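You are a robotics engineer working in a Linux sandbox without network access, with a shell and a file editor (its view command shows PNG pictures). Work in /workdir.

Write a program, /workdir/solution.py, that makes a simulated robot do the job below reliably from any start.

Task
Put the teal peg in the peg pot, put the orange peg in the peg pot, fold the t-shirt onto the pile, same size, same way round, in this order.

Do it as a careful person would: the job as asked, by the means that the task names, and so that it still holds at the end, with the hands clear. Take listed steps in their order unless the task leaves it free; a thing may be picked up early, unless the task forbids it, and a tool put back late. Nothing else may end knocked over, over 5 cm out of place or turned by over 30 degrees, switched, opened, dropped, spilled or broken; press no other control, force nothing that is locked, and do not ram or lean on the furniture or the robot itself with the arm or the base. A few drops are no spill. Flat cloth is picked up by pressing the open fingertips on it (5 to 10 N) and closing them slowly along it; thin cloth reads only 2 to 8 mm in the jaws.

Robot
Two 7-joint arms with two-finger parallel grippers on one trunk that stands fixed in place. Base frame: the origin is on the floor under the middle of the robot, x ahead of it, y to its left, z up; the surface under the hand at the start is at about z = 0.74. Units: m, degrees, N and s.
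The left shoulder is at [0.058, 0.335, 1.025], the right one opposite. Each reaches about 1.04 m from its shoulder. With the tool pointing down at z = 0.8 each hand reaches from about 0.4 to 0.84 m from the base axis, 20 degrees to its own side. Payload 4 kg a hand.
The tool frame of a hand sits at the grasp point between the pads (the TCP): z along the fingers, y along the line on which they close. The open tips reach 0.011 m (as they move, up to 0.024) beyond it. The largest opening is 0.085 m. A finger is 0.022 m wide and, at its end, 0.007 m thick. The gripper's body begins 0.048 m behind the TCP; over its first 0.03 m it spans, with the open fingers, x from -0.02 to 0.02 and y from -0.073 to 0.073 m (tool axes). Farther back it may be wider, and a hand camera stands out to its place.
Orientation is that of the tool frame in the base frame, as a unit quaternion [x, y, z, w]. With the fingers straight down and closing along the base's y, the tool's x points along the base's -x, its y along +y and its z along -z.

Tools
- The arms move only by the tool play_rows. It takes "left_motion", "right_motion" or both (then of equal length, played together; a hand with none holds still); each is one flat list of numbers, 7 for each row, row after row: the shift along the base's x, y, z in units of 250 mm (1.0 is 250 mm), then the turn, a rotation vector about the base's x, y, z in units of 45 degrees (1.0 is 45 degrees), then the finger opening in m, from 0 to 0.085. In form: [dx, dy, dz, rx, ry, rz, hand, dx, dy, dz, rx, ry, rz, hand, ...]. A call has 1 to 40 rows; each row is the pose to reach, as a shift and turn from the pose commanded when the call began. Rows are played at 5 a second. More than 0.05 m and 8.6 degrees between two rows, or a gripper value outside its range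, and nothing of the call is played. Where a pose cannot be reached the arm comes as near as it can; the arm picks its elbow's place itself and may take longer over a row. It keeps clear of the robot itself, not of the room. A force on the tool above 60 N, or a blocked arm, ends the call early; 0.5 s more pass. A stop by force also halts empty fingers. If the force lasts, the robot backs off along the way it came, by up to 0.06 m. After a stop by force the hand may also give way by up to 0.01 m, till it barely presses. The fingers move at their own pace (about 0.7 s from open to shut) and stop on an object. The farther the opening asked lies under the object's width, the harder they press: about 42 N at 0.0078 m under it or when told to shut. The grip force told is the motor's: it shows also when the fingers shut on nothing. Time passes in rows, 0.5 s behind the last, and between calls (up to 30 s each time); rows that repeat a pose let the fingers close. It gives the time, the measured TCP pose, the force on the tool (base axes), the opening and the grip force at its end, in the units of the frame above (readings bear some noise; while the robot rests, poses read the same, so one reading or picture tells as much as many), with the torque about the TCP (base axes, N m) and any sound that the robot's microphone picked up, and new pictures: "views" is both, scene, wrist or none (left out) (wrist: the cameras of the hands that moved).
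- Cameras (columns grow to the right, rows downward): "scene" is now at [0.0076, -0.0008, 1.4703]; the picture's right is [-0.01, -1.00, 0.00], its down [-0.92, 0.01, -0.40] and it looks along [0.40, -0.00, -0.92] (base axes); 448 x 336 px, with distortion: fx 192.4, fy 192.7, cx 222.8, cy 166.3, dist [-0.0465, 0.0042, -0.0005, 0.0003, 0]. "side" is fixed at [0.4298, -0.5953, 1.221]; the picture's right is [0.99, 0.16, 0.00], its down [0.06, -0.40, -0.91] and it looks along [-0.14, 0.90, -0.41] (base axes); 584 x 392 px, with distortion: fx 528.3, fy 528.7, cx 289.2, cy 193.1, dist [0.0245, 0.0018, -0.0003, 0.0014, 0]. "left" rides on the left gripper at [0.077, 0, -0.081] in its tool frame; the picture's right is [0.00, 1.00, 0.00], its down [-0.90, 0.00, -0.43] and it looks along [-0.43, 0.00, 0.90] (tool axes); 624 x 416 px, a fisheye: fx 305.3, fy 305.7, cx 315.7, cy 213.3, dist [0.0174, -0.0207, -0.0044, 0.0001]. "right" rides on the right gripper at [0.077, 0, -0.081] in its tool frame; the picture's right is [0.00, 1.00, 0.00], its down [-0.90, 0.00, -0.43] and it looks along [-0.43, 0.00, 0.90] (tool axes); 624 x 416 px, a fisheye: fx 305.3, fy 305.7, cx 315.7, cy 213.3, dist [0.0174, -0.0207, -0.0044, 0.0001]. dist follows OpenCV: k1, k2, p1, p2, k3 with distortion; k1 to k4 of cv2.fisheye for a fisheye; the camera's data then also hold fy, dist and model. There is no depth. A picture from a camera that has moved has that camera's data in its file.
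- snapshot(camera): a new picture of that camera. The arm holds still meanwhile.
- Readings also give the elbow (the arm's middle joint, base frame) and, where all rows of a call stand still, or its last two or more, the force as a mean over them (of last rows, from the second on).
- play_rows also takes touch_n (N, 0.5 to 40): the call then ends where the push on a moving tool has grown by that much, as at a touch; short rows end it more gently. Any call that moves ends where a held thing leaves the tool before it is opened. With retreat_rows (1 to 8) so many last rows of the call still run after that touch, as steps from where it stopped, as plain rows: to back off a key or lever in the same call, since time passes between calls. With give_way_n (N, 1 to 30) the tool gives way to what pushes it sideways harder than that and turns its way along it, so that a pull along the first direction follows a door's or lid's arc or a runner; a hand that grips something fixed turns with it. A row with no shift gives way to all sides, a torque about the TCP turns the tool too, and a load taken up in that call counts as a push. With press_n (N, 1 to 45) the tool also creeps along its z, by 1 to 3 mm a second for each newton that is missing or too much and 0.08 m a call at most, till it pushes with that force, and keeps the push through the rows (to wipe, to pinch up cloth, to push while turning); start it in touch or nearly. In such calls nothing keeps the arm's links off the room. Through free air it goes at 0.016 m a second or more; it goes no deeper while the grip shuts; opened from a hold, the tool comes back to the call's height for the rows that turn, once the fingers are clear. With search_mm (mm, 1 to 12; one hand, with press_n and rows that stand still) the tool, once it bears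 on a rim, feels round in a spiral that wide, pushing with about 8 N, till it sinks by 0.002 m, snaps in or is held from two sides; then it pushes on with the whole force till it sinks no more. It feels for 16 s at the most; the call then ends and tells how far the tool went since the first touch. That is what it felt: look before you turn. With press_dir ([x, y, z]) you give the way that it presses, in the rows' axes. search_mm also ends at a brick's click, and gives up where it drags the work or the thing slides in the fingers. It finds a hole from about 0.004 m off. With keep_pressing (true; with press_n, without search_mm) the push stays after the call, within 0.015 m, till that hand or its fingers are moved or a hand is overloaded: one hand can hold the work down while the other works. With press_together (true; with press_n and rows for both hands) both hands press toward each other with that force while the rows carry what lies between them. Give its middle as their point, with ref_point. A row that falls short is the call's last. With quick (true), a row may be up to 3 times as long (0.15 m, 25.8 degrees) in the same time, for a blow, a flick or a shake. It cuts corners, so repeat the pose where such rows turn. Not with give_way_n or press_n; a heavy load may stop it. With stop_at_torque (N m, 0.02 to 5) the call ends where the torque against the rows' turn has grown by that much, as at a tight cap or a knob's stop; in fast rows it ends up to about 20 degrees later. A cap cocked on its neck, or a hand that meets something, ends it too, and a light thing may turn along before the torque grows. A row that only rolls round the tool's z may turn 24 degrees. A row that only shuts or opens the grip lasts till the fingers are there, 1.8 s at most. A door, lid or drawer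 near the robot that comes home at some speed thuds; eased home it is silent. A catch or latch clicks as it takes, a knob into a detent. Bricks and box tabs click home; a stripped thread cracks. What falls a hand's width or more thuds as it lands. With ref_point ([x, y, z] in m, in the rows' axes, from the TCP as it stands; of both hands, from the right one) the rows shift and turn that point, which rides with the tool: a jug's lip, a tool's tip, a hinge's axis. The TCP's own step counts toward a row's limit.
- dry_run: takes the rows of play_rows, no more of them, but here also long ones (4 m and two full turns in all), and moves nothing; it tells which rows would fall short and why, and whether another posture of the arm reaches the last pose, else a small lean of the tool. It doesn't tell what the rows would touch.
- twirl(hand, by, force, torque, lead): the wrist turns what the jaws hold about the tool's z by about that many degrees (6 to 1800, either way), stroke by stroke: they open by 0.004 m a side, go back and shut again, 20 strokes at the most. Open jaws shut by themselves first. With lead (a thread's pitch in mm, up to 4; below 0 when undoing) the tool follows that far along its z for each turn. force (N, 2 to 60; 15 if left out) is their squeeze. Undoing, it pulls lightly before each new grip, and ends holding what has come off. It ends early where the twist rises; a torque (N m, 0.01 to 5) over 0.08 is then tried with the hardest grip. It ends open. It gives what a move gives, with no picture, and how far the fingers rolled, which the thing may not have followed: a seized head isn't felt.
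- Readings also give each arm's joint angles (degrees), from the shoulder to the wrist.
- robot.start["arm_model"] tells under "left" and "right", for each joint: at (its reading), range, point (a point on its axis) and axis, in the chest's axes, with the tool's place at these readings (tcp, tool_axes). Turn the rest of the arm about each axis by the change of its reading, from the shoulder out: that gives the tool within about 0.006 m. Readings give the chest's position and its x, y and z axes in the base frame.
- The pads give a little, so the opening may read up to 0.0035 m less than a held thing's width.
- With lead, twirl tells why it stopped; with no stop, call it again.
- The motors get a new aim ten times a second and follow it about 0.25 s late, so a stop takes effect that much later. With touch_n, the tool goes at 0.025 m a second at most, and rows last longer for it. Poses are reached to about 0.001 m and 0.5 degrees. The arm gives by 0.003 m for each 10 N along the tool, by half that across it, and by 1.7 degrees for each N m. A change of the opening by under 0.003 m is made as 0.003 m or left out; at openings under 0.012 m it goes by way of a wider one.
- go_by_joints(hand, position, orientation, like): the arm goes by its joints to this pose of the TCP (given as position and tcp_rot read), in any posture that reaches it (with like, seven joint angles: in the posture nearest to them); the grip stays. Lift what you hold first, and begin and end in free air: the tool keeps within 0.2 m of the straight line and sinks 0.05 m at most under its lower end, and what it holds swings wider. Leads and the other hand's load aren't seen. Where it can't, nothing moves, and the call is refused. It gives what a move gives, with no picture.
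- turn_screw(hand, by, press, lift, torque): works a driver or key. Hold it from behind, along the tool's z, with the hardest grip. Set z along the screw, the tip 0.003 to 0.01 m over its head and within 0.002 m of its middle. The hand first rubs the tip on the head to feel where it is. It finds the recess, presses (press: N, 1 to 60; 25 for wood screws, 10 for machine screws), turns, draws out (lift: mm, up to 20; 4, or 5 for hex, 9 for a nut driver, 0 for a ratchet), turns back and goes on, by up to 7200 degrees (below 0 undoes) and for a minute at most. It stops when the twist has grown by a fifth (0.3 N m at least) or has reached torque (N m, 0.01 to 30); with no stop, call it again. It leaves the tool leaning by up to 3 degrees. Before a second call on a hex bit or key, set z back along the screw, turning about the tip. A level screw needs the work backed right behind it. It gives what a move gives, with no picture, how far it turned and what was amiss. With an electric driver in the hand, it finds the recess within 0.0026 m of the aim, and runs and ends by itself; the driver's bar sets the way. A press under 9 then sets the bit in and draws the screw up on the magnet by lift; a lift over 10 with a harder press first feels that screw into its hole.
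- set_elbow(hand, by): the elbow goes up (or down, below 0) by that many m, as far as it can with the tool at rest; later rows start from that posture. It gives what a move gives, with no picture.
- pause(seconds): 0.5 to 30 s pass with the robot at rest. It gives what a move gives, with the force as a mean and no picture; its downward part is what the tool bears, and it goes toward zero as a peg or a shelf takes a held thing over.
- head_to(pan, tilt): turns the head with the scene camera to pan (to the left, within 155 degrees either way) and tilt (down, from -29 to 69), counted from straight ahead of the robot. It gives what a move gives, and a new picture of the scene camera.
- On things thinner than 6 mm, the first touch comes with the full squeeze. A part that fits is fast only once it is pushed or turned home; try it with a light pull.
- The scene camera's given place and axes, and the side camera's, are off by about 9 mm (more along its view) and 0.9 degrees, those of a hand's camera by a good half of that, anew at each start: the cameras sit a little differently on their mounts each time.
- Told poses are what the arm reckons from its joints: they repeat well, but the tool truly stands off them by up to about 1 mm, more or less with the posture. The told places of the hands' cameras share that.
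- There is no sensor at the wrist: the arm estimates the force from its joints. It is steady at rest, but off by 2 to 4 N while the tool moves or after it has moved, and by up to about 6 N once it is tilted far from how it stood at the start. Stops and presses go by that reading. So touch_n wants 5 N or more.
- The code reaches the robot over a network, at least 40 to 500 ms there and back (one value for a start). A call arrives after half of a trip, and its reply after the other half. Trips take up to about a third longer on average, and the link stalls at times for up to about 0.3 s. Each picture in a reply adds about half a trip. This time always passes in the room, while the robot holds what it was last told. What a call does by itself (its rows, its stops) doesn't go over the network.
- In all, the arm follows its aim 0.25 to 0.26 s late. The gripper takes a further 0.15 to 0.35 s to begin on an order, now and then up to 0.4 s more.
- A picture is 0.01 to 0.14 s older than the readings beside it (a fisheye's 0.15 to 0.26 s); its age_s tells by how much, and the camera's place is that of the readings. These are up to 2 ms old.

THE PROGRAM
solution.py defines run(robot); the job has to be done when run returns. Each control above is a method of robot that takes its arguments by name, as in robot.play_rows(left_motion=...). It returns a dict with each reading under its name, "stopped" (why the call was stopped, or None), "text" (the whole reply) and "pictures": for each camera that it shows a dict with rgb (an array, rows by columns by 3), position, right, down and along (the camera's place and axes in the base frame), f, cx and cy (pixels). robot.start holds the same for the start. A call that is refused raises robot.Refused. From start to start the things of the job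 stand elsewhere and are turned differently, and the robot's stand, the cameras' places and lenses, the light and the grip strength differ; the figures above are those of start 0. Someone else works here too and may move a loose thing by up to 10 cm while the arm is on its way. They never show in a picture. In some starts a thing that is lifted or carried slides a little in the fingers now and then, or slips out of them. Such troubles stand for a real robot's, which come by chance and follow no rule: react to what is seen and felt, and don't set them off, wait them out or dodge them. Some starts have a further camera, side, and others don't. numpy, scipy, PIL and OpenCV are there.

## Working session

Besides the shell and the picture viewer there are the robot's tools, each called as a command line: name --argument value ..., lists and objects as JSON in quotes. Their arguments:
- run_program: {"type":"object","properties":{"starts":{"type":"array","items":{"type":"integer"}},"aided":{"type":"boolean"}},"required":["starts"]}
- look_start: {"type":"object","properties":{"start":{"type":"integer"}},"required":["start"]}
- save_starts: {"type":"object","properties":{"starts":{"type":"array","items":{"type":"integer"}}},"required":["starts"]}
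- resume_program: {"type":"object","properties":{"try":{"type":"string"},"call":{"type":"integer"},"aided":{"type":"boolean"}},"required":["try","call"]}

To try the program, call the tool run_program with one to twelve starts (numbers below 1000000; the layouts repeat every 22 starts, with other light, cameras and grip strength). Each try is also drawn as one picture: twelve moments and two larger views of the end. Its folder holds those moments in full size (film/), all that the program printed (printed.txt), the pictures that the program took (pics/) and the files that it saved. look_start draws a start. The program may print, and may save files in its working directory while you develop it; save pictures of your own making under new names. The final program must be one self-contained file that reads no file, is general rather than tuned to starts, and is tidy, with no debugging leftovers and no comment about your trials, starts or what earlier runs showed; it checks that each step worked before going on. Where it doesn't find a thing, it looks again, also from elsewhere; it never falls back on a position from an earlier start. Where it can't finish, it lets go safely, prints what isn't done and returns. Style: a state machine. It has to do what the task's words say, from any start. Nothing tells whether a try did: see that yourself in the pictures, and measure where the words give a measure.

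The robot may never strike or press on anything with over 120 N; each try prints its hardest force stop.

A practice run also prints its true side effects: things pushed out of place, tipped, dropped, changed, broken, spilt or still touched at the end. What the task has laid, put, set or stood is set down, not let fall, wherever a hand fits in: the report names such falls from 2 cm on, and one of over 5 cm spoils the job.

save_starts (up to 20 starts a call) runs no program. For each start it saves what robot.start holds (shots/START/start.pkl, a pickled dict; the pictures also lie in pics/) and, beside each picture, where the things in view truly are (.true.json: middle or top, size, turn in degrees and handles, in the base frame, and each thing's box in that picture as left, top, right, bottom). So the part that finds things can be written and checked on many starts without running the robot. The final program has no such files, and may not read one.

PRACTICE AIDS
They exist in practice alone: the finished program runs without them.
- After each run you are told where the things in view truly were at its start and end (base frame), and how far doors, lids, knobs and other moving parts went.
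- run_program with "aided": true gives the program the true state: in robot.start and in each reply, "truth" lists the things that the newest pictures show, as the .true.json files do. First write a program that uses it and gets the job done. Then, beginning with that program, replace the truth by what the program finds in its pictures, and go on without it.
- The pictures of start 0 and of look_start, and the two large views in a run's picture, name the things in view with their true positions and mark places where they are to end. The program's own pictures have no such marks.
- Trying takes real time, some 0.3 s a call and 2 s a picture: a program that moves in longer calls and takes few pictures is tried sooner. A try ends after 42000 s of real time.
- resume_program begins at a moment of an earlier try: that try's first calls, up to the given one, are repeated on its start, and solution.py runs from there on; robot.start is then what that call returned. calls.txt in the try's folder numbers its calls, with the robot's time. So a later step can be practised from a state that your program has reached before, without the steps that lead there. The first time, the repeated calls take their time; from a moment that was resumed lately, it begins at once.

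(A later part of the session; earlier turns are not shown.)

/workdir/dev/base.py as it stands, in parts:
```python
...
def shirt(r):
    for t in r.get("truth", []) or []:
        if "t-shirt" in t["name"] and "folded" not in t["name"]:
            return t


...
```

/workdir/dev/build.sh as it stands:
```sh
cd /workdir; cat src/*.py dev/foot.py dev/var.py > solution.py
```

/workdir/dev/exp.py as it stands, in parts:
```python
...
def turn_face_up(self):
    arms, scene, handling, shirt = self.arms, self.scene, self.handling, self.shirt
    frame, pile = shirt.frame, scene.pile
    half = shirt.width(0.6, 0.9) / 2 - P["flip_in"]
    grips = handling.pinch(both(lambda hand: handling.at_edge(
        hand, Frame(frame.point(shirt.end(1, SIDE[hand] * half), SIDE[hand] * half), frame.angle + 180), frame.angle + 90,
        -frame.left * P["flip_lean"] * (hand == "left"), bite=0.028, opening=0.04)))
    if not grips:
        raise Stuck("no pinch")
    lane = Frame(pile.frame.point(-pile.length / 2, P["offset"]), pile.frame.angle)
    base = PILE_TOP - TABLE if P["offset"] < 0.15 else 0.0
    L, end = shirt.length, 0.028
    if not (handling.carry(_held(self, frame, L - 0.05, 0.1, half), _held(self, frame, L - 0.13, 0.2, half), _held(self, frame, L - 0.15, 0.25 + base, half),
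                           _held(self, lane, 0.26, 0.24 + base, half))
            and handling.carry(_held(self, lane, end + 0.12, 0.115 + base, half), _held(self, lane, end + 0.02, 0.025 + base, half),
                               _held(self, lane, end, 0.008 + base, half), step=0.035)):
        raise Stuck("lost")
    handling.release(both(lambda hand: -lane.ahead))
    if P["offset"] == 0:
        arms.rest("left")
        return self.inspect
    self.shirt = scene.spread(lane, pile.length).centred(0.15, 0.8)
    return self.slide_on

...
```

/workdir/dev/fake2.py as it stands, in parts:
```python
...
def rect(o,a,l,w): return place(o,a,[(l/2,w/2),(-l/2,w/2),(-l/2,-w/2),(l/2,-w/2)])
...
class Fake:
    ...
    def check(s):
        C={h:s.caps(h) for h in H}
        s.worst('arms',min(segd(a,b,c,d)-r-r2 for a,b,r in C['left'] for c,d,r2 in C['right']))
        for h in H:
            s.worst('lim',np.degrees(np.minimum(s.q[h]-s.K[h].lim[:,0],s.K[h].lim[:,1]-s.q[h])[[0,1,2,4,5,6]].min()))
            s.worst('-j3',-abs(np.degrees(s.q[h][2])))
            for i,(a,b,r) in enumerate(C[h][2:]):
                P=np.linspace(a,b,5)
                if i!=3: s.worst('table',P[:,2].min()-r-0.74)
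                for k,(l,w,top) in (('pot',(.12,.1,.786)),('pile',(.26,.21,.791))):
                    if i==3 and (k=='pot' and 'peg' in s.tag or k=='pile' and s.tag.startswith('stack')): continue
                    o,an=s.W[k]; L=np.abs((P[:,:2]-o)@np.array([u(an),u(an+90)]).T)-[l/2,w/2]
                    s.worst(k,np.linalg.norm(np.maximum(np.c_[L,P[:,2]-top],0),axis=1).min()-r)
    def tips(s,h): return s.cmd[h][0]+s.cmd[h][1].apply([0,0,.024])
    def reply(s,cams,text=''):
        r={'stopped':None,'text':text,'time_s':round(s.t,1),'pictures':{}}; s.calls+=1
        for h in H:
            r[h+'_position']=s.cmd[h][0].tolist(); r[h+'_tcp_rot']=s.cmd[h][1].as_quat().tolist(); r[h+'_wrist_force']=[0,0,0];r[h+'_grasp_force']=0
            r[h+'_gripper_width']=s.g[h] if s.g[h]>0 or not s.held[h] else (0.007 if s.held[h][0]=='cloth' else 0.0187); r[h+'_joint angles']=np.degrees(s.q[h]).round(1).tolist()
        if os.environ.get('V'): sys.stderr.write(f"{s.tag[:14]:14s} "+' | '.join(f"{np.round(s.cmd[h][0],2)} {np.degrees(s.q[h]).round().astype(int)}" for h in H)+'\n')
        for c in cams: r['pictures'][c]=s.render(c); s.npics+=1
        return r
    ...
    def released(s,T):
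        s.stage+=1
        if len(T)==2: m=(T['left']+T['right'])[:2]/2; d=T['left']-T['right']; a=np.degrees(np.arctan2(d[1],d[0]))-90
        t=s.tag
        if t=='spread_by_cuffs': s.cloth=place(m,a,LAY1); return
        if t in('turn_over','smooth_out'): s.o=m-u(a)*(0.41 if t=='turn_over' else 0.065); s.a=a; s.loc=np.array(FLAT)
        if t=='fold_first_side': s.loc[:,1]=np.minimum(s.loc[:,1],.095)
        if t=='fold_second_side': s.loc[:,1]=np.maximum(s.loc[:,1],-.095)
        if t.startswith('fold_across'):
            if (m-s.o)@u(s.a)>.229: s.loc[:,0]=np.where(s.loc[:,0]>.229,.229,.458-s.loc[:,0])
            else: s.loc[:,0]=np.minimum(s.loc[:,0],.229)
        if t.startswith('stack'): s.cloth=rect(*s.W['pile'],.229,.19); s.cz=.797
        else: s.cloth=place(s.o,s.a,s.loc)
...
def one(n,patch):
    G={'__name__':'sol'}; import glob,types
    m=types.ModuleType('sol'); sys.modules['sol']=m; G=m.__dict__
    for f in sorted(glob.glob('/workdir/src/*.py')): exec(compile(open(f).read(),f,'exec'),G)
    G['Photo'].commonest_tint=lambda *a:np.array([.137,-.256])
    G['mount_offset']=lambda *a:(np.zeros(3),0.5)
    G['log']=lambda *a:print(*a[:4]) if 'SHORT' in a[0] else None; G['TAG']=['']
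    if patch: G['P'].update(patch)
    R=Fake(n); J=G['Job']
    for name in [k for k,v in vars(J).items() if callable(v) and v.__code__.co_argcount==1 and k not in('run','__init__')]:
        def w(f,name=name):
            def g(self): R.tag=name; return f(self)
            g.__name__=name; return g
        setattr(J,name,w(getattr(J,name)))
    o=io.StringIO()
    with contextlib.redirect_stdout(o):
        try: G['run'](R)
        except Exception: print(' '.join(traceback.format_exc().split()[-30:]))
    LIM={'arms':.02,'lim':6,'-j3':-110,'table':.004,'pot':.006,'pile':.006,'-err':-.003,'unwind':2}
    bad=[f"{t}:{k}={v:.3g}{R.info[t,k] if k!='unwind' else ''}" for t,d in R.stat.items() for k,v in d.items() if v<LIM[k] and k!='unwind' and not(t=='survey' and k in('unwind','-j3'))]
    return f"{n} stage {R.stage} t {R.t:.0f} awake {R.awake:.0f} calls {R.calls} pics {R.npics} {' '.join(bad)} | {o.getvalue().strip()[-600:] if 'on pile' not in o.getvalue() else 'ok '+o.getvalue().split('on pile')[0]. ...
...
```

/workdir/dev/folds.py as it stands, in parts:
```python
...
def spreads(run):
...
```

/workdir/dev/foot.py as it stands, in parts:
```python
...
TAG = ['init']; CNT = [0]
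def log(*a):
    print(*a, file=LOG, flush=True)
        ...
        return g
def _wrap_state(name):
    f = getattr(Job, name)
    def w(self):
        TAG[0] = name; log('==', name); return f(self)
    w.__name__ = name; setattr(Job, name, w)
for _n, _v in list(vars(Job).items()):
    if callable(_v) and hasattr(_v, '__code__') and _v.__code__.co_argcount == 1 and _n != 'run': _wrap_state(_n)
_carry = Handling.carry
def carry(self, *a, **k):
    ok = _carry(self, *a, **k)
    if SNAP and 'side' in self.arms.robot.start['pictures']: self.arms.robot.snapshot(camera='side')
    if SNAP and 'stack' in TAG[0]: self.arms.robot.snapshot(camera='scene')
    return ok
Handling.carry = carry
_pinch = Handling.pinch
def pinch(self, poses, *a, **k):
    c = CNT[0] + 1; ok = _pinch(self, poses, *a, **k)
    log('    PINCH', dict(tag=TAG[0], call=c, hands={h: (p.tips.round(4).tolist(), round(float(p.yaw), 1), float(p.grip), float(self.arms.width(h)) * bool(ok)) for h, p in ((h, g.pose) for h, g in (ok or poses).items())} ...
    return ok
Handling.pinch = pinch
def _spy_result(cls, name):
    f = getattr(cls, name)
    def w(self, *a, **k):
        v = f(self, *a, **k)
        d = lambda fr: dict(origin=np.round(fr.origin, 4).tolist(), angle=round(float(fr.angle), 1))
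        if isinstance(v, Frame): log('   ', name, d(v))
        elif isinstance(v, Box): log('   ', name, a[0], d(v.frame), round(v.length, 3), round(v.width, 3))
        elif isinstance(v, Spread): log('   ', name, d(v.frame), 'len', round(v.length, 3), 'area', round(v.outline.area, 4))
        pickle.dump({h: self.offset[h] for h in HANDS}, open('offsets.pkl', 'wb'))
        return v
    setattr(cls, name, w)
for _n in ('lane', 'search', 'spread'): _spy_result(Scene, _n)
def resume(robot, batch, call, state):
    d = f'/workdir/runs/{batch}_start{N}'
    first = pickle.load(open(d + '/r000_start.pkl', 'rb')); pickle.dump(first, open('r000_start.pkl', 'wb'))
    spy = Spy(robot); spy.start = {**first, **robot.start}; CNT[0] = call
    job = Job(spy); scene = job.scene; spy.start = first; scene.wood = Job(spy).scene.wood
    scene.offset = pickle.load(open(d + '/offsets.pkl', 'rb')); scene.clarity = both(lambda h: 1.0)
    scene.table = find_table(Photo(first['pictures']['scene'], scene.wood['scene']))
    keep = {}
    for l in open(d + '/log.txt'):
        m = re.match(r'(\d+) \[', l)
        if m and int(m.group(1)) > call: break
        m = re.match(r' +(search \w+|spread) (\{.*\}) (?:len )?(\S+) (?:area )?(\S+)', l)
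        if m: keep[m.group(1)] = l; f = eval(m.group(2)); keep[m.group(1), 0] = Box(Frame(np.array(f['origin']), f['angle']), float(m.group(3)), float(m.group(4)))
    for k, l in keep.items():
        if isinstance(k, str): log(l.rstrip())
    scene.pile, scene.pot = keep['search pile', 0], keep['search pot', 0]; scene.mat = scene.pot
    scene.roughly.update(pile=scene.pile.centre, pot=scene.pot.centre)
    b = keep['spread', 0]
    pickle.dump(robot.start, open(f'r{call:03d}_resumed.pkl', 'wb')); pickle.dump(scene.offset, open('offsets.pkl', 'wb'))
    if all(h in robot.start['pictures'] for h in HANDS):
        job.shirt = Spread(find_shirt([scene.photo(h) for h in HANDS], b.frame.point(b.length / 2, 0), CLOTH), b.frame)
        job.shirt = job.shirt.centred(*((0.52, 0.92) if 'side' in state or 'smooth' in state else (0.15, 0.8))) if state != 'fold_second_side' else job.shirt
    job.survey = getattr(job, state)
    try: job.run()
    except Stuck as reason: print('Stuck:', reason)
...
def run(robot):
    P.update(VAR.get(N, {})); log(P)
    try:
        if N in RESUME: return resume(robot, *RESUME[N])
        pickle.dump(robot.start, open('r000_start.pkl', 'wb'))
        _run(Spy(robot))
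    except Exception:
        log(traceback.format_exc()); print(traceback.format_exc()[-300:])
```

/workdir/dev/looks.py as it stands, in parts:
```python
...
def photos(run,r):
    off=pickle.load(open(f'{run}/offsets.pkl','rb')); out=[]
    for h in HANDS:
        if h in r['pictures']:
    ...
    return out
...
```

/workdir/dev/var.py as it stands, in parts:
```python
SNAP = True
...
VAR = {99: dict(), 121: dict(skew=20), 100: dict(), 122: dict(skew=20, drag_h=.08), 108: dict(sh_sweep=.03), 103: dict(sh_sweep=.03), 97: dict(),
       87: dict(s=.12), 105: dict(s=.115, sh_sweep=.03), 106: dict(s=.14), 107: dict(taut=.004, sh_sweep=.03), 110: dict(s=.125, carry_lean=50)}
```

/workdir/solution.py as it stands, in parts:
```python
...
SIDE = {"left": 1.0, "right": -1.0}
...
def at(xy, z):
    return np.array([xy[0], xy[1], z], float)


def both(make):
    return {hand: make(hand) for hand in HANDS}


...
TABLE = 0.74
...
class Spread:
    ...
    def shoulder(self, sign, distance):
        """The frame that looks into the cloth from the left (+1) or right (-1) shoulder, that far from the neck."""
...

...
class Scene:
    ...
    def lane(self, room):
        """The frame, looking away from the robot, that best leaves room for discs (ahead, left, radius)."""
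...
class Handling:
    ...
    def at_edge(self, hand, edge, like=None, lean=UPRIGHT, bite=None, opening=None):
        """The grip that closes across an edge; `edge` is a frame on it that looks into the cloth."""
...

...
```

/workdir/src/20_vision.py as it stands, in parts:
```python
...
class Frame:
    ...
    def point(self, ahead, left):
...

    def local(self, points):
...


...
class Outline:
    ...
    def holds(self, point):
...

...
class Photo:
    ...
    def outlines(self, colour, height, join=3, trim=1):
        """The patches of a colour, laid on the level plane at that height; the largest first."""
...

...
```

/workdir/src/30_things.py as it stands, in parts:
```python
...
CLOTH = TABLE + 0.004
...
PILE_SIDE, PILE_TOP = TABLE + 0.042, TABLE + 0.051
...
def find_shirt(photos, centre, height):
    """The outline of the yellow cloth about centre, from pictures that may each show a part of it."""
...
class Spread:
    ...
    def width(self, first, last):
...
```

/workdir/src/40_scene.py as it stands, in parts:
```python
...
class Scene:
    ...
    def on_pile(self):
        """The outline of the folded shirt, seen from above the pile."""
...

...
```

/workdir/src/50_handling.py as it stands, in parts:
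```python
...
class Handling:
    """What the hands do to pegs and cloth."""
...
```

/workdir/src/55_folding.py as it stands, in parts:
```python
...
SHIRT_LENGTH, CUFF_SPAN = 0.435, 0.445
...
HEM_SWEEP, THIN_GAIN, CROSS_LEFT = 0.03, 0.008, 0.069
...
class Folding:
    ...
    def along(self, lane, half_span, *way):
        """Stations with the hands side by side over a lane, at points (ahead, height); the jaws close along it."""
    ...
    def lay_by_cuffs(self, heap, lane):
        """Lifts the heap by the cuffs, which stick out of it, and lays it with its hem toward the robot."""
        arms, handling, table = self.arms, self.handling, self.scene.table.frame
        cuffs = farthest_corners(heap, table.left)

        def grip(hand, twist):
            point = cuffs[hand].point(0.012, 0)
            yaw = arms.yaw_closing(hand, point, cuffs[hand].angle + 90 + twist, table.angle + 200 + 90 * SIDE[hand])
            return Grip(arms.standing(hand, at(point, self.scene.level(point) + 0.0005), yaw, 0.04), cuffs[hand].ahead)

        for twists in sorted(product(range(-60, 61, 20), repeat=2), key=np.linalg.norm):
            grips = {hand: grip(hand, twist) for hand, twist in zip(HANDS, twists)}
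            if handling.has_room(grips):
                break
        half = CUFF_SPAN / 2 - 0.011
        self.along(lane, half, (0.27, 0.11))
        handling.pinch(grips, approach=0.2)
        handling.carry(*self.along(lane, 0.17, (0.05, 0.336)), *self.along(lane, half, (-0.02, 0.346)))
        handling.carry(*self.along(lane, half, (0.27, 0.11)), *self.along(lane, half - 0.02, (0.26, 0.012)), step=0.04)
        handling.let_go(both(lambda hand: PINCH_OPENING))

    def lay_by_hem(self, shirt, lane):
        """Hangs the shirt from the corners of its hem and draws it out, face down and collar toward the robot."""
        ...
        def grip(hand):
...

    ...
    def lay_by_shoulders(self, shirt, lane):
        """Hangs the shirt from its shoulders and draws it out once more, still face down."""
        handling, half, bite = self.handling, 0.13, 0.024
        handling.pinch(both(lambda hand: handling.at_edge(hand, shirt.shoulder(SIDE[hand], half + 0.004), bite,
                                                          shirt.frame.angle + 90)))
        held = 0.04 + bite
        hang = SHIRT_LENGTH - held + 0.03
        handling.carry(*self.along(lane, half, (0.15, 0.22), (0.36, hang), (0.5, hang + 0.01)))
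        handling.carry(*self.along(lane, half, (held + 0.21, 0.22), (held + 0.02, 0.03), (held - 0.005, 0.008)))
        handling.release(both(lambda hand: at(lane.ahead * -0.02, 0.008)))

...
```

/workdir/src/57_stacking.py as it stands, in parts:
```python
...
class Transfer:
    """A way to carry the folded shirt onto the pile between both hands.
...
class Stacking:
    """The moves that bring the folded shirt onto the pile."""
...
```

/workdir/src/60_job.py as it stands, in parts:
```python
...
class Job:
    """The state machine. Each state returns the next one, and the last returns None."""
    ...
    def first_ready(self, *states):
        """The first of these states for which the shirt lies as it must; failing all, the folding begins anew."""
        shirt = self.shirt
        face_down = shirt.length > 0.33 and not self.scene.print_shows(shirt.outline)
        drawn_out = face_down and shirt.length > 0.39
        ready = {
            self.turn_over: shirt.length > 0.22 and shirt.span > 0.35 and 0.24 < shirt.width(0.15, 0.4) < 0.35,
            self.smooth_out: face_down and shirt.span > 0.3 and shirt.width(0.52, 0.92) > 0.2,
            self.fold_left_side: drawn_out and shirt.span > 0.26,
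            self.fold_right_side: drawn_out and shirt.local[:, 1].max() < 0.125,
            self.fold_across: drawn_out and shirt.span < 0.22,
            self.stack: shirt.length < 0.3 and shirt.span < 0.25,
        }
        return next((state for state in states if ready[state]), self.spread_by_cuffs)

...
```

```bash
cd /workdir; cat dev/folds.py; python - <<'E'
import re
s=open('dev/foot.py').read()
a=s.index('def _wrap_state'); b=s.index('def _spy_result')
s=s[:a]+'''def _wrap_state(name):
    f = getattr(Job, name)
    def w(self):
        TAG[0] = name; log('==', name); return f(self)
    w.__name__ = name; setattr(Job, name, w)
for _n, _v in list(vars(Job).items()):
    if callable(_v) and hasattr(_v, '__code__') and _v.__code__.co_argcount == 1 and _n not in ('run', 'not_done'): _wrap_state(_n)
_recover = Job.recover
def recover(self, state):
    log('== RECOVER', traceback.format_exc().split('\\n')[-6:-2]); return _recover(self, state)
Job.recover = recover
_carry = Handling.carry
def carry(self, *a, **k):
    _carry(self, *a, **k)
    if SNAP and 'side' in self.arms.robot.start['pictures']: self.arms.robot.snapshot(camera='side')
Handling.carry = carry
_pinch = Handling.pinch
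def pinch(self, grips, *a, **k):
    c = CNT[0] + 1; ok = _pinch(self, grips, *a, **k)
    log('    PINCH', dict(tag=TAG[0], call=c, hands={h: (p.tips.round(4).tolist(), round(float(p.yaw), 1), float(p.grip), float(self.arms.width(h))) for h, p in ((h, g.pose) for h, g in ok.items())}))
    return ok
Handling.pinch = pinch
_flight = Transfer.flight
def flight(self):
    log('    SHORT', round(float(self.shortfall), 3), self.skew, self.behind); return _flight(self)
Transfer.flight = flight
_shift = Stacking.shift
def shift(self, outline, by):
    log('    SHIFT', np.round(by, 4).tolist()); return _shift(self, outline, by)
Stacking.shift = shift
_finish = Job.finish
def finish(self):
    log('    STACKED', self.stacked)
    while NUDGES:
        TAG[0] = 'nudge'; pile = self.scene.pile
        outline = find_shirt(self.scene.photos, pile.centre, PILE_TOP + 0.012)
        self.stacking.shift(outline, pile.frame.point(*NUDGES.pop(0)) - pile.centre); self.scene.on_pile()
    return _finish(self)
Job.finish = finish
'''+s[b:]
s=s.replace("state != 'fold_second_side'","state != 'fold_right_side'").replace("P.update(VAR.get(N, {})); log(P)","globals().update(VAR.get(N, {})); log(VAR.get(N, {}))")
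open('dev/foot.py','w').write(s)
s=open('dev/fake2.py').read()
s=s.replace("fold_first_side","fold_left_side").replace("fold_second_side","fold_right_side").replace("G['P'].update(patch)","G.update(patch)")
s=s.replace("s.tag.startswith('stack')","s.tag.startswith('st')").replace("t.startswith('stack')","t.startswith('st')").replace("k not in('run','__init__')","k not in('run','__init__','not_done')")
s=s.replace(""" | {o.getvalue().strip()[-600:] if 'on pile' not in o.getvalue() else 'ok '+o.getvalue().split('on pile')[0].strip().replace('array','')}\"""",""" | {o.getvalue().strip()[-600:]}\"""")
s=s.replace("    R=Fake(n); J=G['Job']\n","    R=Fake(n); J=G['Job']; fl=G['Transfer'].flight\n    G['Transfer'].flight=lambda t:(print('short',round(t.shortfall,3),'skew',t.skew),fl(t))[1]\n")
s=s.replace("rect(*s.W['pile'],.229,.19)","rect(*s.W['pile'],.222,.185)")
open('dev/fake2.py','w').write(s)
E
time python dev/fake2.py "range(22)"
```

```text
# fold lines after each side fold: folds.py BATCH [starts]
import sys; sys.path.insert(0,'/workdir/dev')
from looks import *
import re
def spreads(run):
    out=[];tag='';call=0
    for l in open(run+'/log.txt'):
        if l.startswith('=='): tag=l.split()[1]
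        m=re.match(r'(\d+) \[',l)
        if m: call=int(m.group(1))
        m=re.match(r' +spread (\{.*\}) len (\S+)',l)
        if m:
            fs=glob.glob(f'{run}/r{call:03d}_*.pkl')
            if not fs: continue
            r=pickle.load(open(fs[0],'rb')); f=eval(m.group(1)); fr=Frame(np.array(f['origin']),f['angle'])
            out.append((tag,Spread(find_shirt(photos(run,r),fr.point(float(m.group(2))/2,0),CLOTH),fr),truth(r,'yellow'),r))
    return out
if __name__=='__main__':
  for n in eval(sys.argv[2]):
    run=f'/workdir/runs/{sys.argv[1]}_start{n}'; S=spreads(run); Pn=eval(open(run+'/log.txt').readline())
    flat=[s for s in S if s[0] in('turn_over','smooth_out')][-1]; c=flat[1].centred(.52,.92); fr=c.frame
    o=f"{n} seq{int(Pn.get('seq',0))} b{Pn['bite']} len {c.length:.3f} w {c.width(.52,.92):.3f} area {c.outline.area:.4f} neck {np.round(fr.local(flat[2]['neck'][:2]),3)} z{flat[2]['neck'][2]}"
    for t,s,tr,r in S:
        if 'side' in t:
            sp=Spread(s.outline,fr); sg=1 if 'first' in t else -1; oc=fr.local(np.array(tr['own_corners'])[:,:2])
            o+=f" | {[int(sp.side(sg,a)*1000) for a in (.06,.13,.22,.32,.41)]} hem {int(1000*sg*oc[0 if sg>0 else 1,1])} cuff {int(1000*sg*oc[3 if sg>0 else 2,1])}"
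    print(o)
0 stage 1 t 80 awake 10 calls 38 pics 11  | "/workdir/dev/fake2.py", line 136, in g def g(self): R.tag=name; return f(self) ~^^^^^^ File "/workdir/src/60_job.py", line 96, in spread_by_cuffs return self.first_ready(self.turn_over) ~~~~~~~~~~~~~~~~^^^^^^^^^^^^^^^^ TypeError: one.<locals>.w.<locals>.g() takes 1 positional argument but 2 were given
1 stage 1 t 81 awake 10 calls 38 pics 11  | "/workdir/dev/fake2.py", line 136, in g def g(self): R.tag=name; return f(self) ~^^^^^^ File "/workdir/src/60_job.py", line 96, in spread_by_cuffs return self.first_ready(self.turn_over) ~~~~~~~~~~~~~~~~^^^^^^^^^^^^^^^^ TypeError: one.<locals>.w.<locals>.g() takes 1 positional argument but 2 were given
2 stage 1 t 82 awake 10 calls 38 pics 11  | "/workdir/dev/fake2.py", line 136, in g def g(self): R.tag=name; return f(self) ~^^^^^^ File "/workdir/src/60_job.py", line 96, in spread_by_cuffs return self.first_ready(self.turn_over) ~~~~~~~~~~~~~~~~^^^^^^^^^^^^^^^^ TypeError: one.<locals>.w.<locals>.g() takes 1 positional argument but 2 were given
3 stage 1 t 84 awake 10 calls 38 pics 11  | "/workdir/dev/fake2.py", line 136, in g def g(self): R.tag=name; return f(self) ~^^^^^^ File "/workdir/src/60_job.py", line 96, in spread_by_cuffs return self.first_ready(self.turn_over) ~~~~~~~~~~~~~~~~^^^^^^^^^^^^^^^^ TypeError: one.<locals>.w.<locals>.g() takes 1 positional argument but 2 were given
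4 stage 1 t 84 awake 10 calls 38 pics 11  | "/workdir/dev/fake2.py", line 136, in g def g(self): R.tag=name; return f(self) ~^^^^^^ File "/workdir/src/60_job.py", line 96, in spread_by_cuffs return self.first_ready(self.turn_over) ~~~~~~~~~~~~~~~~^^^^^^^^^^^^^^^^ TypeError: one.<locals>.w.<locals>.g() takes 1 positional argument but 2 were given
5 stage 1 t 82 awake 10 calls 37 pics 11 put_teal_peg:pot=0.00461(c14 [0.55 0.27 0.77] [ 0.35 -0.52  1.06]) | "/workdir/dev/fake2.py", line 136, in g def g(self): R.tag=name; return f(self) ~^^^^^^ File "/workdir/src/60_job.py", line 96, in spread_by_cuffs return self.first_ready(self.turn_over) ~~~~~~~~~~~~~~~~^^^^^^^^^^^^^^^^ TypeError: one.<locals>.w.<locals>.g() takes 1 positional argument but 2 were given
6 stage 1 t 85 awake 10 calls 39 pics 11 put_orange_peg:lim=5.1(c20 [  39   32  -12  139   45   25 -170] [-33   6   0  98   0  76   1]) | "/workdir/dev/fake2.py", line 136, in g def g(self): R.tag=name; return f(self) ~^^^^^^ File "/workdir/src/60_job.py", line 96, in spread_by_cuffs return self.first_ready(self.turn_over) ~~~~~~~~~~~~~~~~^^^^^^^^^^^^^^^^ TypeError: one.<locals>.w.<locals>.g() takes 1 positional argument but 2 were given
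7 stage 1 t 82 awake 10 calls 38 pics 11  | "/workdir/dev/fake2.py", line 136, in g def g(self): R.tag=name; return f(self) ~^^^^^^ File "/workdir/src/60_job.py", line 96, in spread_by_cuffs return self.first_ready(self.turn_over) ~~~~~~~~~~~~~~~~^^^^^^^^^^^^^^^^ TypeError: one.<locals>.w.<locals>.g() takes 1 positional argument but 2 were given
8 stage 1 t 82 awake 10 calls 38 pics 11  | "/workdir/dev/fake2.py", line 136, in g def g(self): R.tag=name; return f(self) ~^^^^^^ File "/workdir/src/60_job.py", line 96, in spread_by_cuffs return self.first_ready(self.turn_over) ~~~~~~~~~~~~~~~~^^^^^^^^^^^^^^^^ TypeError: one.<locals>.w.<locals>.g() takes 1 positional argument but 2 were given
9 stage 1 t 84 awake 10 calls 38 pics 11  | "/workdir/dev/fake2.py", line 136, in g def g(self): R.tag=name; return f(self) ~^^^^^^ File "/workdir/src/60_job.py", line 96, in spread_by_cuffs return self.first_ready(self.turn_over) ~~~~~~~~~~~~~~~~^^^^^^^^^^^^^^^^ TypeError: one.<locals>.w.<locals>.g() takes 1 positional argument but 2 were given
10 stage 1 t 84 awake 10 calls 38 pics 11  | "/workdir/dev/fake2.py", line 136, in g def g(self): R.tag=name; return f(self) ~^^^^^^ File "/workdir/src/60_job.py", line 96, in spread_by_cuffs return self.first_ready(self.turn_over) ~~~~~~~~~~~~~~~~^^^^^^^^^^^^^^^^ TypeError: one.<locals>.w.<locals>.g() takes 1 positional argument but 2 were given
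11 stage 1 t 86 awake 10 calls 38 pics 11  | "/workdir/dev/fake2.py", line 136, in g def g(self): R.tag=name; return f(self) ~^^^^^^ File "/workdir/src/60_job.py", line 96, in spread_by_cuffs return self.first_ready(self.turn_over) ~~~~~~~~~~~~~~~~^^^^^^^^^^^^^^^^ TypeError: one.<locals>.w.<locals>.g() takes 1 positional argument but 2 were given
12 stage 1 t 88 awake 10 calls 38 pics 11  | "/workdir/dev/fake2.py", line 136, in g def g(self): R.tag=name; return f(self) ~^^^^^^ File "/workdir/src/60_job.py", line 96, in spread_by_cuffs return self.first_ready(self.turn_over) ~~~~~~~~~~~~~~~~^^^^^^^^^^^^^^^^ TypeError: one.<locals>.w.<locals>.g() takes 1 positional argument but 2 were given
13 stage 1 t 83 awake 10 calls 38 pics 11  | "/workdir/dev/fake2.py", line 136, in g def g(self): R.tag=name; return f(self) ~^^^^^^ File "/workdir/src/60_job.py", line 96, in spread_by_cuffs return self.first_ready(self.turn_over) ~~~~~~~~~~~~~~~~^^^^^^^^^^^^^^^^ TypeError: one.<locals>.w.<locals>.g() takes 1 positional argument but 2 were given
14 stage 0 t 61 awake 0 calls 29 pics 9  | Giving up: the right hand can't reach [0.82 0.35 0.74]
Not done: the t-shirt isn't folded neatly on the pile
15 stage 1 t 86 awake 10 calls 38 pics 11  | "/workdir/dev/fake2.py", line 136, in g def g(self): R.tag=name; return f(self) ~^^^^^^ File "/workdir/src/60_job.py", line 96, in spread_by_cuffs return self.first_ready(self.turn_over) ~~~~~~~~~~~~~~~~^^^^^^^^^^^^^^^^ TypeError: one.<locals>.w.<locals>.g() takes 1 positional argument but 2 were given
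16 stage 1 t 83 awake 10 calls 38 pics 11  | "/workdir/dev/fake2.py", line 136, in g def g(self): R.tag=name; return f(self) ~^^^^^^ File "/workdir/src/60_job.py", line 96, in spread_by_cuffs return self.first_ready(self.turn_over) ~~~~~~~~~~~~~~~~^^^^^^^^^^^^^^^^ TypeError: one.<locals>.w.<locals>.g() takes 1 positional argument but 2 were given
17 stage 1 t 87 awake 10 calls 38 pics 11  | "/workdir/dev/fake2.py", line 136, in g def g(self): R.tag=name; return f(self) ~^^^^^^ File "/workdir/src/60_job.py", line 96, in spread_by_cuffs return self.first_ready(self.turn_over) ~~~~~~~~~~~~~~~~^^^^^^^^^^^^^^^^ TypeError: one.<locals>.w.<locals>.g() takes 1 positional argument but 2 were given
18 stage 1 t 87 awake 10 calls 38 pics 11  | "/workdir/dev/fake2.py", line 136, in g def g(self): R.tag=name; return f(self) ~^^^^^^ File "/workdir/src/60_job.py", line 96, in spread_by_cuffs return self.first_ready(self.turn_over) ~~~~~~~~~~~~~~~~^^^^^^^^^^^^^^^^ TypeError: one.<locals>.w.<locals>.g() takes 1 positional argument but 2 were given
19 stage 1 t 82 awake 10 calls 38 pics 11  | "/workdir/dev/fake2.py", line 136, in g def g(self): R.tag=name; return f(self) ~^^^^^^ File "/workdir/src/60_job.py", line 96, in spread_by_cuffs return self.first_ready(self.turn_over) ~~~~~~~~~~~~~~~~^^^^^^^^^^^^^^^^ TypeError: one.<locals>.w.<locals>.g() takes 1 positional argument but 2 were given
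20 stage 1 t 83 awake 10 calls 38 pics 11  | "/workdir/dev/fake2.py", line 136, in g def g(self): R.tag=name; return f(self) ~^^^^^^ File "/workdir/src/60_job.py", line 96, in spread_by_cuffs return self.first_ready(self.turn_over) ~~~~~~~~~~~~~~~~^^^^^^^^^^^^^^^^ TypeError: one.<locals>.w.<locals>.g() takes 1 positional argument but 2 were given
21 stage 1 t 91 awake 10 calls 37 pics 11  | "/workdir/dev/fake2.py", line 136, in g def g(self): R.tag=name; return f(self) ~^^^^^^ File "/workdir/src/60_job.py", line 96, in spread_by_cuffs return self.first_ready(self.turn_over) ~~~~~~~~~~~~~~~~^^^^^^^^^^^^^^^^ TypeError: one.<locals>.w.<locals>.g() takes 1 positional argument but 2 were given
real	0m30.745s
user	0m58.088s
sys	0m1.448s
```

```bash
cd /workdir; sed -i "s/('run','__init__','not_done')/('run','__init__','not_done','first_ready')/" dev/fake2.py; sed -i "s/('run', 'not_done')/('run', 'not_done', 'first_ready')/" dev/foot.py; time python dev/fake2.py "range(22)" | cut -c1-420
```

```text
0 stage 7 t 257 awake 82 calls 97 pics 24 stack:arms=0.0107(c90 [ 0.28 -0.38  0.83] [ 0.51 -0.56  0.83]) straighten:arms=0.0157(c91 [ 0.28 -0.38  0.92] [ 0.5  -0.56  0.88]) | short 0.0 skew 30
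1 stage 7 t 255 awake 82 calls 96 pics 24  | short 0.0 skew 30
2 stage 7 t 256 awake 82 calls 96 pics 24  | short 0.0 skew 30
3 stage 7 t 265 awake 81 calls 98 pics 24 stack:arms=0.0192(c91 [ 0.32 -0.54  0.84] [ 0.41 -0.69  0.84]) straighten:arms=0.00754(c93 [ 0.29 -0.49  1.  ] [ 0.43 -0.74  0.88]) | short 0.0 skew 30
4 stage 7 t 259 awake 82 calls 96 pics 24  | short 0.0 skew 30
5 stage 7 t 254 awake 81 calls 95 pics 24 put_teal_peg:pot=0.00461(c14 [0.55 0.27 0.77] [ 0.35 -0.52  1.06]) | short 0.0 skew 30
6 stage 7 t 260 awake 82 calls 98 pics 24 put_orange_peg:lim=5.1(c20 [  39   32  -12  139   45   25 -170] [-33   6   0  98   0  76   1]) | short 0.0 skew 30
7 stage 7 t 258 awake 82 calls 97 pics 24  | short 0.0 skew 30
8 stage 7 t 256 awake 82 calls 96 pics 24  | short 0.0 skew 30
9 stage 7 t 261 awake 81 calls 96 pics 24  | short 0.0 skew 30
10 stage 7 t 261 awake 82 calls 96 pics 24  | short 0.0 skew 30
11 stage 8 t 271 awake 87 calls 100 pics 24  | short 0.04 skew 30
12 stage 8 t 274 awake 89 calls 98 pics 24  | short 0.072 skew 30
13 stage 7 t 257 awake 82 calls 95 pics 24  | short 0.0 skew 30
14 stage 0 t 61 awake 0 calls 29 pics 9  | Giving up: the right hand can't reach [0.82 0.35 0.74]
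Not done: the t-shirt isn't folded neatly on the pile
15 stage 8 t 272 awake 88 calls 100 pics 24  | short 0.02 skew 20
16 stage 7 t 257 awake 81 calls 95 pics 24  | short 0.0 skew 30
17 stage 7 t 265 awake 82 calls 96 pics 24  | short 0.0 skew 30
18 stage 7 t 263 awake 82 calls 97 pics 24  | short 0.0 skew 30
19 stage 7 t 256 awake 82 calls 96 pics 24  | short 0.0 skew 30
20 stage 7 t 262 awake 82 calls 96 pics 24  | short 0.0 skew 30
21 stage 7 t 272 awake 82 calls 97 pics 24  | short 0.0 skew 30
real	1m27.307s
user	2m44.911s
sys	0m2.270s
```

```bash
cd /workdir; cat > dev/ready.py <<'E'
import sys; sys.path.insert(0,'/workdir/dev')
from folds2 import *
for b in sys.argv[1].split(','):
  for run in sorted(glob.glob(f'/workdir/runs/{b}_start*')):
    try: S=spreads(run)
    except Exception as e: print(run,'x',e); continue
    o=run[14:]
    for tag,s,t,r in S:
        ph=photos(run,r); blue=max([p.area for q in ph for p in q.outlines('blue',CLOTH,trim=3) if s.outline.holds(p.centre)],default=0)
        w={'spread_by_cuffs':lambda:s.width(.15,.4),'turn_over':lambda:s.width(.52,.92),'smooth_out':lambda:s.width(.52,.92),'fold_first_side':lambda:s.local[:,1].max(),'fold_left_side':lambda:s.local[:,1].max()}.get(tag,lambda:0)()
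        o+=f" |{tag[:7]} {s.length*1000:.0f} {s.span*1000:.0f} {w*1000:.0f} b{blue*1e4:.1f}"
    print(o)
E
python dev/ready.py 013,014
```

```text
013_start104 |spread_ 293 415 316 b0.0 |turn_ov 453 392 310 b0.0 |smooth_ 441 433 322 b0.0 |fold_fi 454 327 99 b0.0 |fold_se 445 194 0 b0.0 |fold_ac 221 189 0 b4.5
013_start79 |spread_ 315 427 316 b1.3 |turn_ov 452 427 310 b0.0 |smooth_ 447 443 318 b0.0 |fold_fi 461 302 93 b0.0 |fold_se 461 192 0 b0.0 |fold_ac 241 185 0 b0.0
013_start82 |spread_ 291 429 322 b0.3 |turn_ov 433 423 309 b0.0 |smooth_ 419 418 315 b0.0 |fold_fi 433 341 109 b0.0 |fold_se 435 199 0 b0.0 |fold_ac 437 199 0 b0.0 |fold_ac 437 199 0 b0.0 |fold_ac 435 200 0 b0.0 |fold_ac 436 198 0 b0.0
013_start84 |spread_ 277 427 313 b0.0 |turn_ov 443 425 315 b0.0 |smooth_ 435 463 323 b0.0 |fold_fi 440 330 97 b0.0 |fold_se 446 181 0 b0.0 |fold_ac 224 184 0 b0.0
013_start88 |spread_ 352 424 321 b0.0 |turn_ov 428 458 321 b0.0 |smooth_ 437 442 326 b0.0 |fold_fi 441 294 95 b0.0 |fold_se 442 188 0 b0.0 |fold_ac 236 195 0 b0.0
013_start90 |spread_ 280 427 327 b0.0 |turn_ov 450 425 325 b0.0 |smooth_ 426 439 327 b0.0 |fold_fi 438 311 95 b0.0 |fold_se 438 187 0 b0.0 |fold_ac 443 186 0 b0.0 |fold_ac 441 186 0 b0.0 |fold_ac 442 186 0 b0.0 |fold_ac 441 186 0 b0.0
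013_start92 |spread_ 325 427 324 b0.2 |turn_ov 444 473 322 b0.0 |smooth_ 440 421 321 b0.0 |fold_fi 442 308 102 b0.0 |fold_se 446 198 0 b0.0 |fold_ac 451 195 0 b0.0 |fold_ac 450 197 0 b0.0 |fold_ac 222 197 0 b0.0
013_start94 |spread_ 291 420 310 b0.0 |turn_ov 443 466 314 b0.0 |smooth_ 436 434 318 b0.0 |fold_fi 444 284 93 b0.0 |fold_se 445 181 0 b0.0 |fold_ac 223 181 0 b0.0
013_start95 |spread_ 297 417 317 b0.0 |turn_ov 441 396 316 b0.0 |smooth_ 431 448 315 b0.0 |fold_fi 428 316 90 b0.0 |fold_se 434 184 0 b0.0 |fold_ac 435 185 0 b0.0 |fold_ac 436 185 0 b0.0 |fold_ac 436 185 0 b0.0 |fold_ac 436 185 0 b0.0
013_start97 |spread_ 296 426 323 b0.0 |turn_ov 445 444 319 b0.0 |smooth_ 433 424 324 b0.0 |fold_fi 442 333 100 b0.0 |fold_se 444 192 0 b0.0 |fold_ac 231 205 0 b0.0
013_start98 |spread_ 346 429 325 b1.1 |turn_ov 441 431 317 b0.0 |smooth_ 432 472 324 b0.0 |fold_fi 443 312 91 b0.0 |fold_se 446 180 0 b0.0 |fold_ac 240 185 0 b5.9
013_start99 |spread_ 347 422 321 b3.7 |turn_ov 451 442 317 b0.0 |smooth_ 442 440 320 b0.0 |fold_fi 448 312 99 b0.0 |fold_se 453 196 0 b0.0 |fold_ac 230 193 0 b0.0
014_start100 |spread_ 326 425 323 b0.0 |turn_ov 423 467 318 b0.0 |smooth_ 437 404 322 b0.0 |fold_fi 446 310 104 b0.0 |fold_se 447 201 0 b0.0 |fold_ac 222 200 0 b4.5 |stack 226 197 0 b4.6
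014_start103 |spread_ 279 422 319 b0.0 |turn_ov 447 434 313 b0.0 |smooth_ 427 449 319 b0.0 |fold_fi 435 321 88 b0.0 |fold_se 440 182 0 b0.0 |fold_ac 231 177 0 b2.1
014_start105 |spread_ 341 424 328 b1.3 |turn_ov 440 453 321 b0.0 |smooth_ 433 470 327 b0.0 |fold_fi 429 331 91 b0.0 |fold_se 436 179 0 b0.0 |fold_ac 242 177 0 b4.0
014_start106 |spread_ 322 425 321 b4.0 |turn_ov 446 461 319 b0.0 |smooth_ 433 421 322 b0.0 |fold_fi 439 315 108 b0.0 |fold_se 439 196 0 b0.0 |fold_ac 240 216 0 b4.6
014_start107 |spread_ 349 425 322 b1.1 |turn_ov 450 447 323 b0.0 |smooth_ 441 450 322 b0.0 |fold_fi 448 316 96 b0.0 |fold_se 451 181 0 b0.0 |fold_ac 220 192 0 b6.5
014_start108 |spread_ 346 427 320 b5.4 |turn_ov 459 434 307 b0.0 |smooth_ 437 461 319 b0.0 |fold_fi 442 330 90 b0.0 |fold_se 446 182 0 b0.0 |fold_ac 221 190 0 b5.8
014_start110 |spread_ 326 427 324 b3.1 |turn_ov 445 429 325 b0.0 |smooth_ 433 429 325 b0.0 |fold_fi 437 324 113 b0.0 |fold_se 446 199 0 b0.0 |fold_ac 232 210 0 b3.9
014_start121 |spread_ 331 420 319 b3.3 |turn_ov 442 471 313 b0.0 |smooth_ 433 478 315 b0.0 |fold_fi 442 336 96 b0.0 |fold_se 442 188 0 b0.0 |fold_ac 220 198 0 b4.2
014_start122 |spread_ 329 423 325 b0.0 |turn_ov 447 451 314 b0.0 |smooth_ 429 461 324 b0.0 |fold_fi 439 323 101 b0.0 |fold_se 439 194 0 b0.0 |fold_ac 237 200 0 b5.3
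014_start87 |spread_ 283 423 310 b0.0 |turn_ov 444 429 314 b0.0 |smooth_ 436 446 315 b0.0 |fold_fi 446 297 88 b0.0 |fold_se 446 171 0 b0.0 |fold_ac 239 184 0 b3.9
014_start97 |spread_ 276 427 319 b0.0 |turn_ov 428 453 316 b0.0 |smooth_ 433 429 321 b0.0 |fold_fi 443 312 95 b0.0 |fold_se 445 183 0 b0.0 |fold_ac 237 183 0 b5.3
014_start99 |spread_ 341 424 322 b3.9 |turn_ov 445 472 317 b0.0 |smooth_ 441 475 321 b0.0 |fold_fi 446 335 102 b0.0 |fold_se 450 187 0 b0.0 |fold_ac 227 181 0 b4.9
```

```bash
cd /workdir; python - <<'E'
s=open('src/55_folding.py').read()
s=s.replace("""        half = CUFF_SPAN / 2 - 0.011
        self.along(lane, half, (0.27, 0.11))
        handling.pinch(grips, approach=0.2)
        handling.carry(*self.along(lane, 0.17, (0.05, 0.336)), *self.along(lane, half, (-0.02, 0.346)))
        handling.carry(*self.along(lane, half, (0.27, 0.11)), *self.along(lane, half - 0.02, (0.26, 0.012)), step=0.04)
""","""        half = CUFF_SPAN / 2 - 0.011
        starts = {hand: grip.pose for hand, grip in grips.items()}
        lifting = self.along(starts, lane, 0.17, (0.05, 0.336)) + self.along(starts, lane, half, (-0.02, 0.346))
        laying = self.along(starts, lane, half, (0.27, 0.11)) + self.along(starts, lane, half - 0.02, (0.26, 0.012))
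        handling.pinch(grips, approach=0.2)
        handling.carry(*lifting)
        handling.carry(*laying, step=0.04)
""")
open('tmp/try.py','w').write(s)
E
diff tmp/try.py src/55_folding.py | head -30; grep -n "along(" src/55_folding.py
```

```text
49,51c49
<         starts = {hand: grip.pose for hand, grip in grips.items()}
<         lifting = self.along(starts, lane, 0.17, (0.05, 0.336)) + self.along(starts, lane, half, (-0.02, 0.346))
<         laying = self.along(starts, lane, half, (0.27, 0.11)) + self.along(starts, lane, half - 0.02, (0.26, 0.012))
---
>         self.along(lane, half, (0.27, 0.11))
53,54c51,52
<         handling.carry(*lifting)
<         handling.carry(*laying, step=0.04)
---
>         handling.carry(*self.along(lane, 0.17, (0.05, 0.336)), *self.along(lane, half, (-0.02, 0.346)))
>         handling.carry(*self.along(lane, half, (0.27, 0.11)), *self.along(lane, half - 0.02, (0.26, 0.012)), step=0.04)
25:    def along(self, lane, half_span, *way):
49:        self.along(lane, half, (0.27, 0.11))
51:        handling.carry(*self.along(lane, 0.17, (0.05, 0.336)), *self.along(lane, half, (-0.02, 0.346)))
52:        handling.carry(*self.along(lane, half, (0.27, 0.11)), *self.along(lane, half - 0.02, (0.26, 0.012)), step=0.04)
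72:        handling.carry(lifted, *self.along(lane, half, (0.04, 0.42), (-0.03, end + 0.025)))
73:        handling.carry(*self.along(lane, half, (end - 0.22, 0.23), (end - 0.03, 0.03), (end, 0.008)))
83:        handling.carry(*self.along(lane, half, (0.15, 0.22), (0.36, hang), (0.5, hang + 0.01)))
84:        handling.carry(*self.along(lane, half, (held + 0.21, 0.22), (held + 0.02, 0.03), (held - 0.005, 0.008)))
```

```bash
cd /workdir; python - <<'E'
s=open('src/55_folding.py').read()
def rep(a,b):
    global s
    assert s.count(a)==1,a
    s=s.replace(a,b)
rep('''    def along(self, lane, half_span, *way):
        """Stations with the hands side by side over a lane, at points (ahead, height); the jaws close along it."""
        def pose(hand, ahead, height):
            yaw = self.arms.pose[hand].yaw
            point = at(lane.point(ahead, SIDE[hand] * half_span), TABLE + height)
''','''    def along(self, lane, grips, *way):
        """Stations over a lane, at points (ahead, to either side, height), with the jaws closing along it."""
        def pose(hand, ahead, aside, height):
            yaw = grips[hand].pose.yaw
            point = at(lane.point(ahead, SIDE[hand] * aside), TABLE + height)
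''')
rep('''        self.along(lane, half, (0.27, 0.11))
        handling.pinch(grips, approach=0.2)
        handling.carry(*self.along(lane, 0.17, (0.05, 0.336)), *self.along(lane, half, (-0.02, 0.346)))
        handling.carry(*self.along(lane, half, (0.27, 0.11)), *self.along(lane, half - 0.02, (0.26, 0.012)), step=0.04)
''','''        hanging = self.along(lane, grips, (0.05, 0.17, 0.336), (-0.02, half, 0.346))
        laying = self.along(lane, grips, (0.27, half, 0.11), (0.26, half - 0.02, 0.012))
        handling.pinch(grips, approach=0.2)
        handling.carry(*hanging)
        handling.carry(*laying, step=0.04)
''')
rep('''        handling.carry(lifted, *self.along(lane, half, (0.04, 0.42), (-0.03, end + 0.025)))
        handling.carry(*self.along(lane, half, (end - 0.22, 0.23), (end - 0.03, 0.03), (end, 0.008)))
''','''        handling.carry(lifted, *self.along(lane, grips, (0.04, half, 0.42), (-0.03, half, end + 0.025)))
        handling.carry(*self.along(lane, grips, (end - 0.22, half, 0.23), (end - 0.03, half, 0.03), (end, half, 0.008)))
''')
rep('''        handling.pinch(both(lambda hand: handling.at_edge(hand, shirt.shoulder(SIDE[hand], half + 0.004), bite,
                                                          shirt.frame.angle + 90)))
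        held = 0.04 + bite
        hang = SHIRT_LENGTH - held + 0.03
        handling.carry(*self.along(lane, half, (0.15, 0.22), (0.36, hang), (0.5, hang + 0.01)))
        handling.carry(*self.along(lane, half, (held + 0.21, 0.22), (held + 0.02, 0.03), (held - 0.005, 0.008)))
''','''        grips = handling.pinch(both(lambda hand: handling.at_edge(
            hand, shirt.shoulder(SIDE[hand], half + 0.004), bite, shirt.frame.angle + 90)))
        end = 0.035 + bite
        hang = SHIRT_LENGTH - end + 0.025
        handling.carry(*self.along(lane, grips, (0.15, half, 0.22), (0.36, half, hang), (0.5, half, hang + 0.01)))
        handling.carry(*self.along(lane, grips, (end + 0.215, half, 0.22), (end + 0.025, half, 0.03), (end, half, 0.008)))
''')
open('src/55_folding.py','w').write(s)
E
cat > dev/var.py <<'E'
SNAP = True
RESUME = {}
NUDGES = []
_U = dict(BEST_SKEW=0, CARRY_LEAN=20, LANDING=[(0.0, 0.11, 0.022), (0.0, 0.05, 0.022), (0.0, 0.02, 0.012), (0.0, 0.01, 0.0)])
_F = [(-0.01, 0.12, 0.0), (-0.01, 0.08, 0.0), (0.02, 0.035, 0.0), (0.02, 0.02, 0.0), (0.0, 0.01, 0.0)]
_B = [(0.01, 0.12, 0.0), (0.01, 0.08, 0.0), (-0.02, 0.035, 0.0), (-0.02, 0.02, 0.0), (0.0, 0.01, 0.0)]
VAR = {88: dict(NUDGES=[(0.02, 0)]), 91: dict(HEM_SWEEP=.05, NUDGES=[(0, 0.02)]), 99: dict(), 100: dict(HEM_SWEEP=.05), 81: dict(NUDGES=[(-0.02, 0)]),
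       84: dict(BEST_SKEW=20, HEM_SWEEP=.05, NUDGES=[(0, -0.02)]), 94: dict(BEST_SKEW=20),
       90: dict(_U), 92: dict(_U, HEM_SWEEP=.05),
       96: dict(BEST_SKEW=0, LANDING=_F, HEM_SWEEP=.05), 98: dict(BEST_SKEW=0, LANDING=_B), 89: dict(BEST_SKEW=20, LANDING=_B, HEM_SWEEP=.05)}
E
sh dev/build.sh; python -c "import ast;ast.parse(open('solution.py').read())"; python dev/fake2.py "[2,4]" "dict(BEST_SKEW=0, CARRY_LEAN=20, LANDING=[(0.0, 0.11, 0.022), (0.0, 0.05, 0.022), (0.0, 0.02, 0.012), (0.0, 0.01, 0.0)])"; python dev/fake2.py "[14,1]"; cat dev/fake.py | head -40; mkdir -p old/src_016; cp src/* old/src_016/
```

```text
2 stage 7 t 256 awake 82 calls 96 pics 24  | short 0.0 skew 0
4 stage 7 t 258 awake 82 calls 96 pics 24  | short 0.0 skew 0
14 stage 0 t 61 awake 0 calls 29 pics 9  | Giving up: the right hand can't reach [0.82 0.35 0.74]
Not done: the t-shirt isn't folded neatly on the pile
1 stage 7 t 255 awake 82 calls 96 pics 24  | short 0.0 skew 30
# kinematic stand-in to catch coding errors and row-limit violations before a slow try
import sys,pickle,json,os,runpy,copy,numpy as np
from scipy.spatial.transform import Rotation as Rot
class Fake:
    class Refused(Exception): pass
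    def __init__(s,n):
        s.start=pickle.load(open(f'/workdir/shots/{n}/start.pkl','rb'))
        T=[]
        for c in ('scene','left','right'): T+=json.load(open(f'/workdir/shots/{n}/pics/000_{c}.true.json'))['things']
        s.start['truth']=T; s.r=copy.copy(s.start); s.r['text']=''
    def play_rows(s,**k):
        s.r=copy.copy(s.r);n=0
        for h in('left','right'):
            if h+'_motion' not in k: continue
            R=np.array(k[h+'_motion']).reshape(-1,7);n=len(R);assert 1<=n<=40
            p=np.zeros(3);q=Rot.identity();q0=Rot.from_quat(s.r[h+'_tcp_rot'])
            for row in R:
                p2=row[:3]*.25;q2=Rot.from_rotvec(row[3:6]*45,degrees=True)
                d=np.linalg.norm(p2-p);a=np.degrees((q2*q.inv()).magnitude())
                assert d<=0.0501 and (a<=8.6 or (d<1e-5 and a<24)),(d,a)
                p,q=p2,q2
            s.r[h+'_position']=list(np.round(s.r[h+'_position']+p,4));s.r[h+'_position']=[float(v) for v in s.r[h+'_position']];s.r[h+'_tcp_rot']=list((q*q0).as_quat());s.r[h+'_gripper_width']=max(R[-1,6],0.004)
        s.r['time_s']=round(s.r['time_s']+0.8+0.2*n,1);s.r['pictures']=s.start['pictures'] if k.get('views') else {}
        return s.r
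    def head_to(s,**k): return s.r
    def pause(s,**k): return s.r
if __name__=='__main__':
  for n in sys.argv[1:]:
    os.makedirs(f'/workdir/tmp/start{n}',exist_ok=True);os.chdir(f'/workdir/tmp/start{n}')
    runpy.run_path('/workdir/solution.py')['run'](Fake(int(n)))
```

```bash
cd /workdir; cat > dev/fake3.py <<'E'
# runs the built solution.py (with the harness) on the offline stand-in
import sys,os,types; sys.path.insert(0,'/workdir/dev')
from fake2 import *
for n in map(int,sys.argv[1:]):
    os.makedirs(f'/workdir/tmp/start{n}',exist_ok=True); os.chdir(f'/workdir/tmp/start{n}')
    m=types.ModuleType('sol'); sys.modules['sol']=m; G=m.__dict__; exec(compile(open('/workdir/solution.py').read(),'solution.py','exec'),G)
    G['Photo'].commonest_tint=lambda *a:np.array([.137,-.256]); G['mount_offset']=lambda *a:(np.zeros(3),0.5)
    class F(Fake):
        tag=property(lambda s:'straighten' if G['TAG'][0]=='nudge' else G['TAG'][0],lambda s,v:None)
        def snapshot(s,camera): return s.reply([])
    G['run'](F(n%22)); print(n,[l.strip()[:70] for l in open('log.txt') if l.startswith('==') or 'SH' in l or 'STACKED' in l or 'Error' in l][-8:])
    os.system('rm -f r*.pkl')
E
python dev/fake3.py 88 84 100; df -h /workdir | tail -1; du -sh runs
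```

```text
88 ['== fold_right_side', '== fold_across', '== stack', 'SHORT 0.0 30 left', '== straighten', 'STACKED True', 'SHIFT [0.0186, 0.0073]', '== finish']
84 ['== fold_right_side', '== fold_across', '== stack', 'SHORT 0.0 20 left', '== straighten', 'STACKED True', 'SHIFT [-0.0038, -0.0196]', '== finish']
100 ['== fold_left_side', '== fold_right_side', '== fold_across', '== stack', 'SHORT 0.072 30 left', '== straighten', 'STACKED True', '== finish']
/dev/vda        252G  5.6G   76G   7% /
3.5G	runs
```

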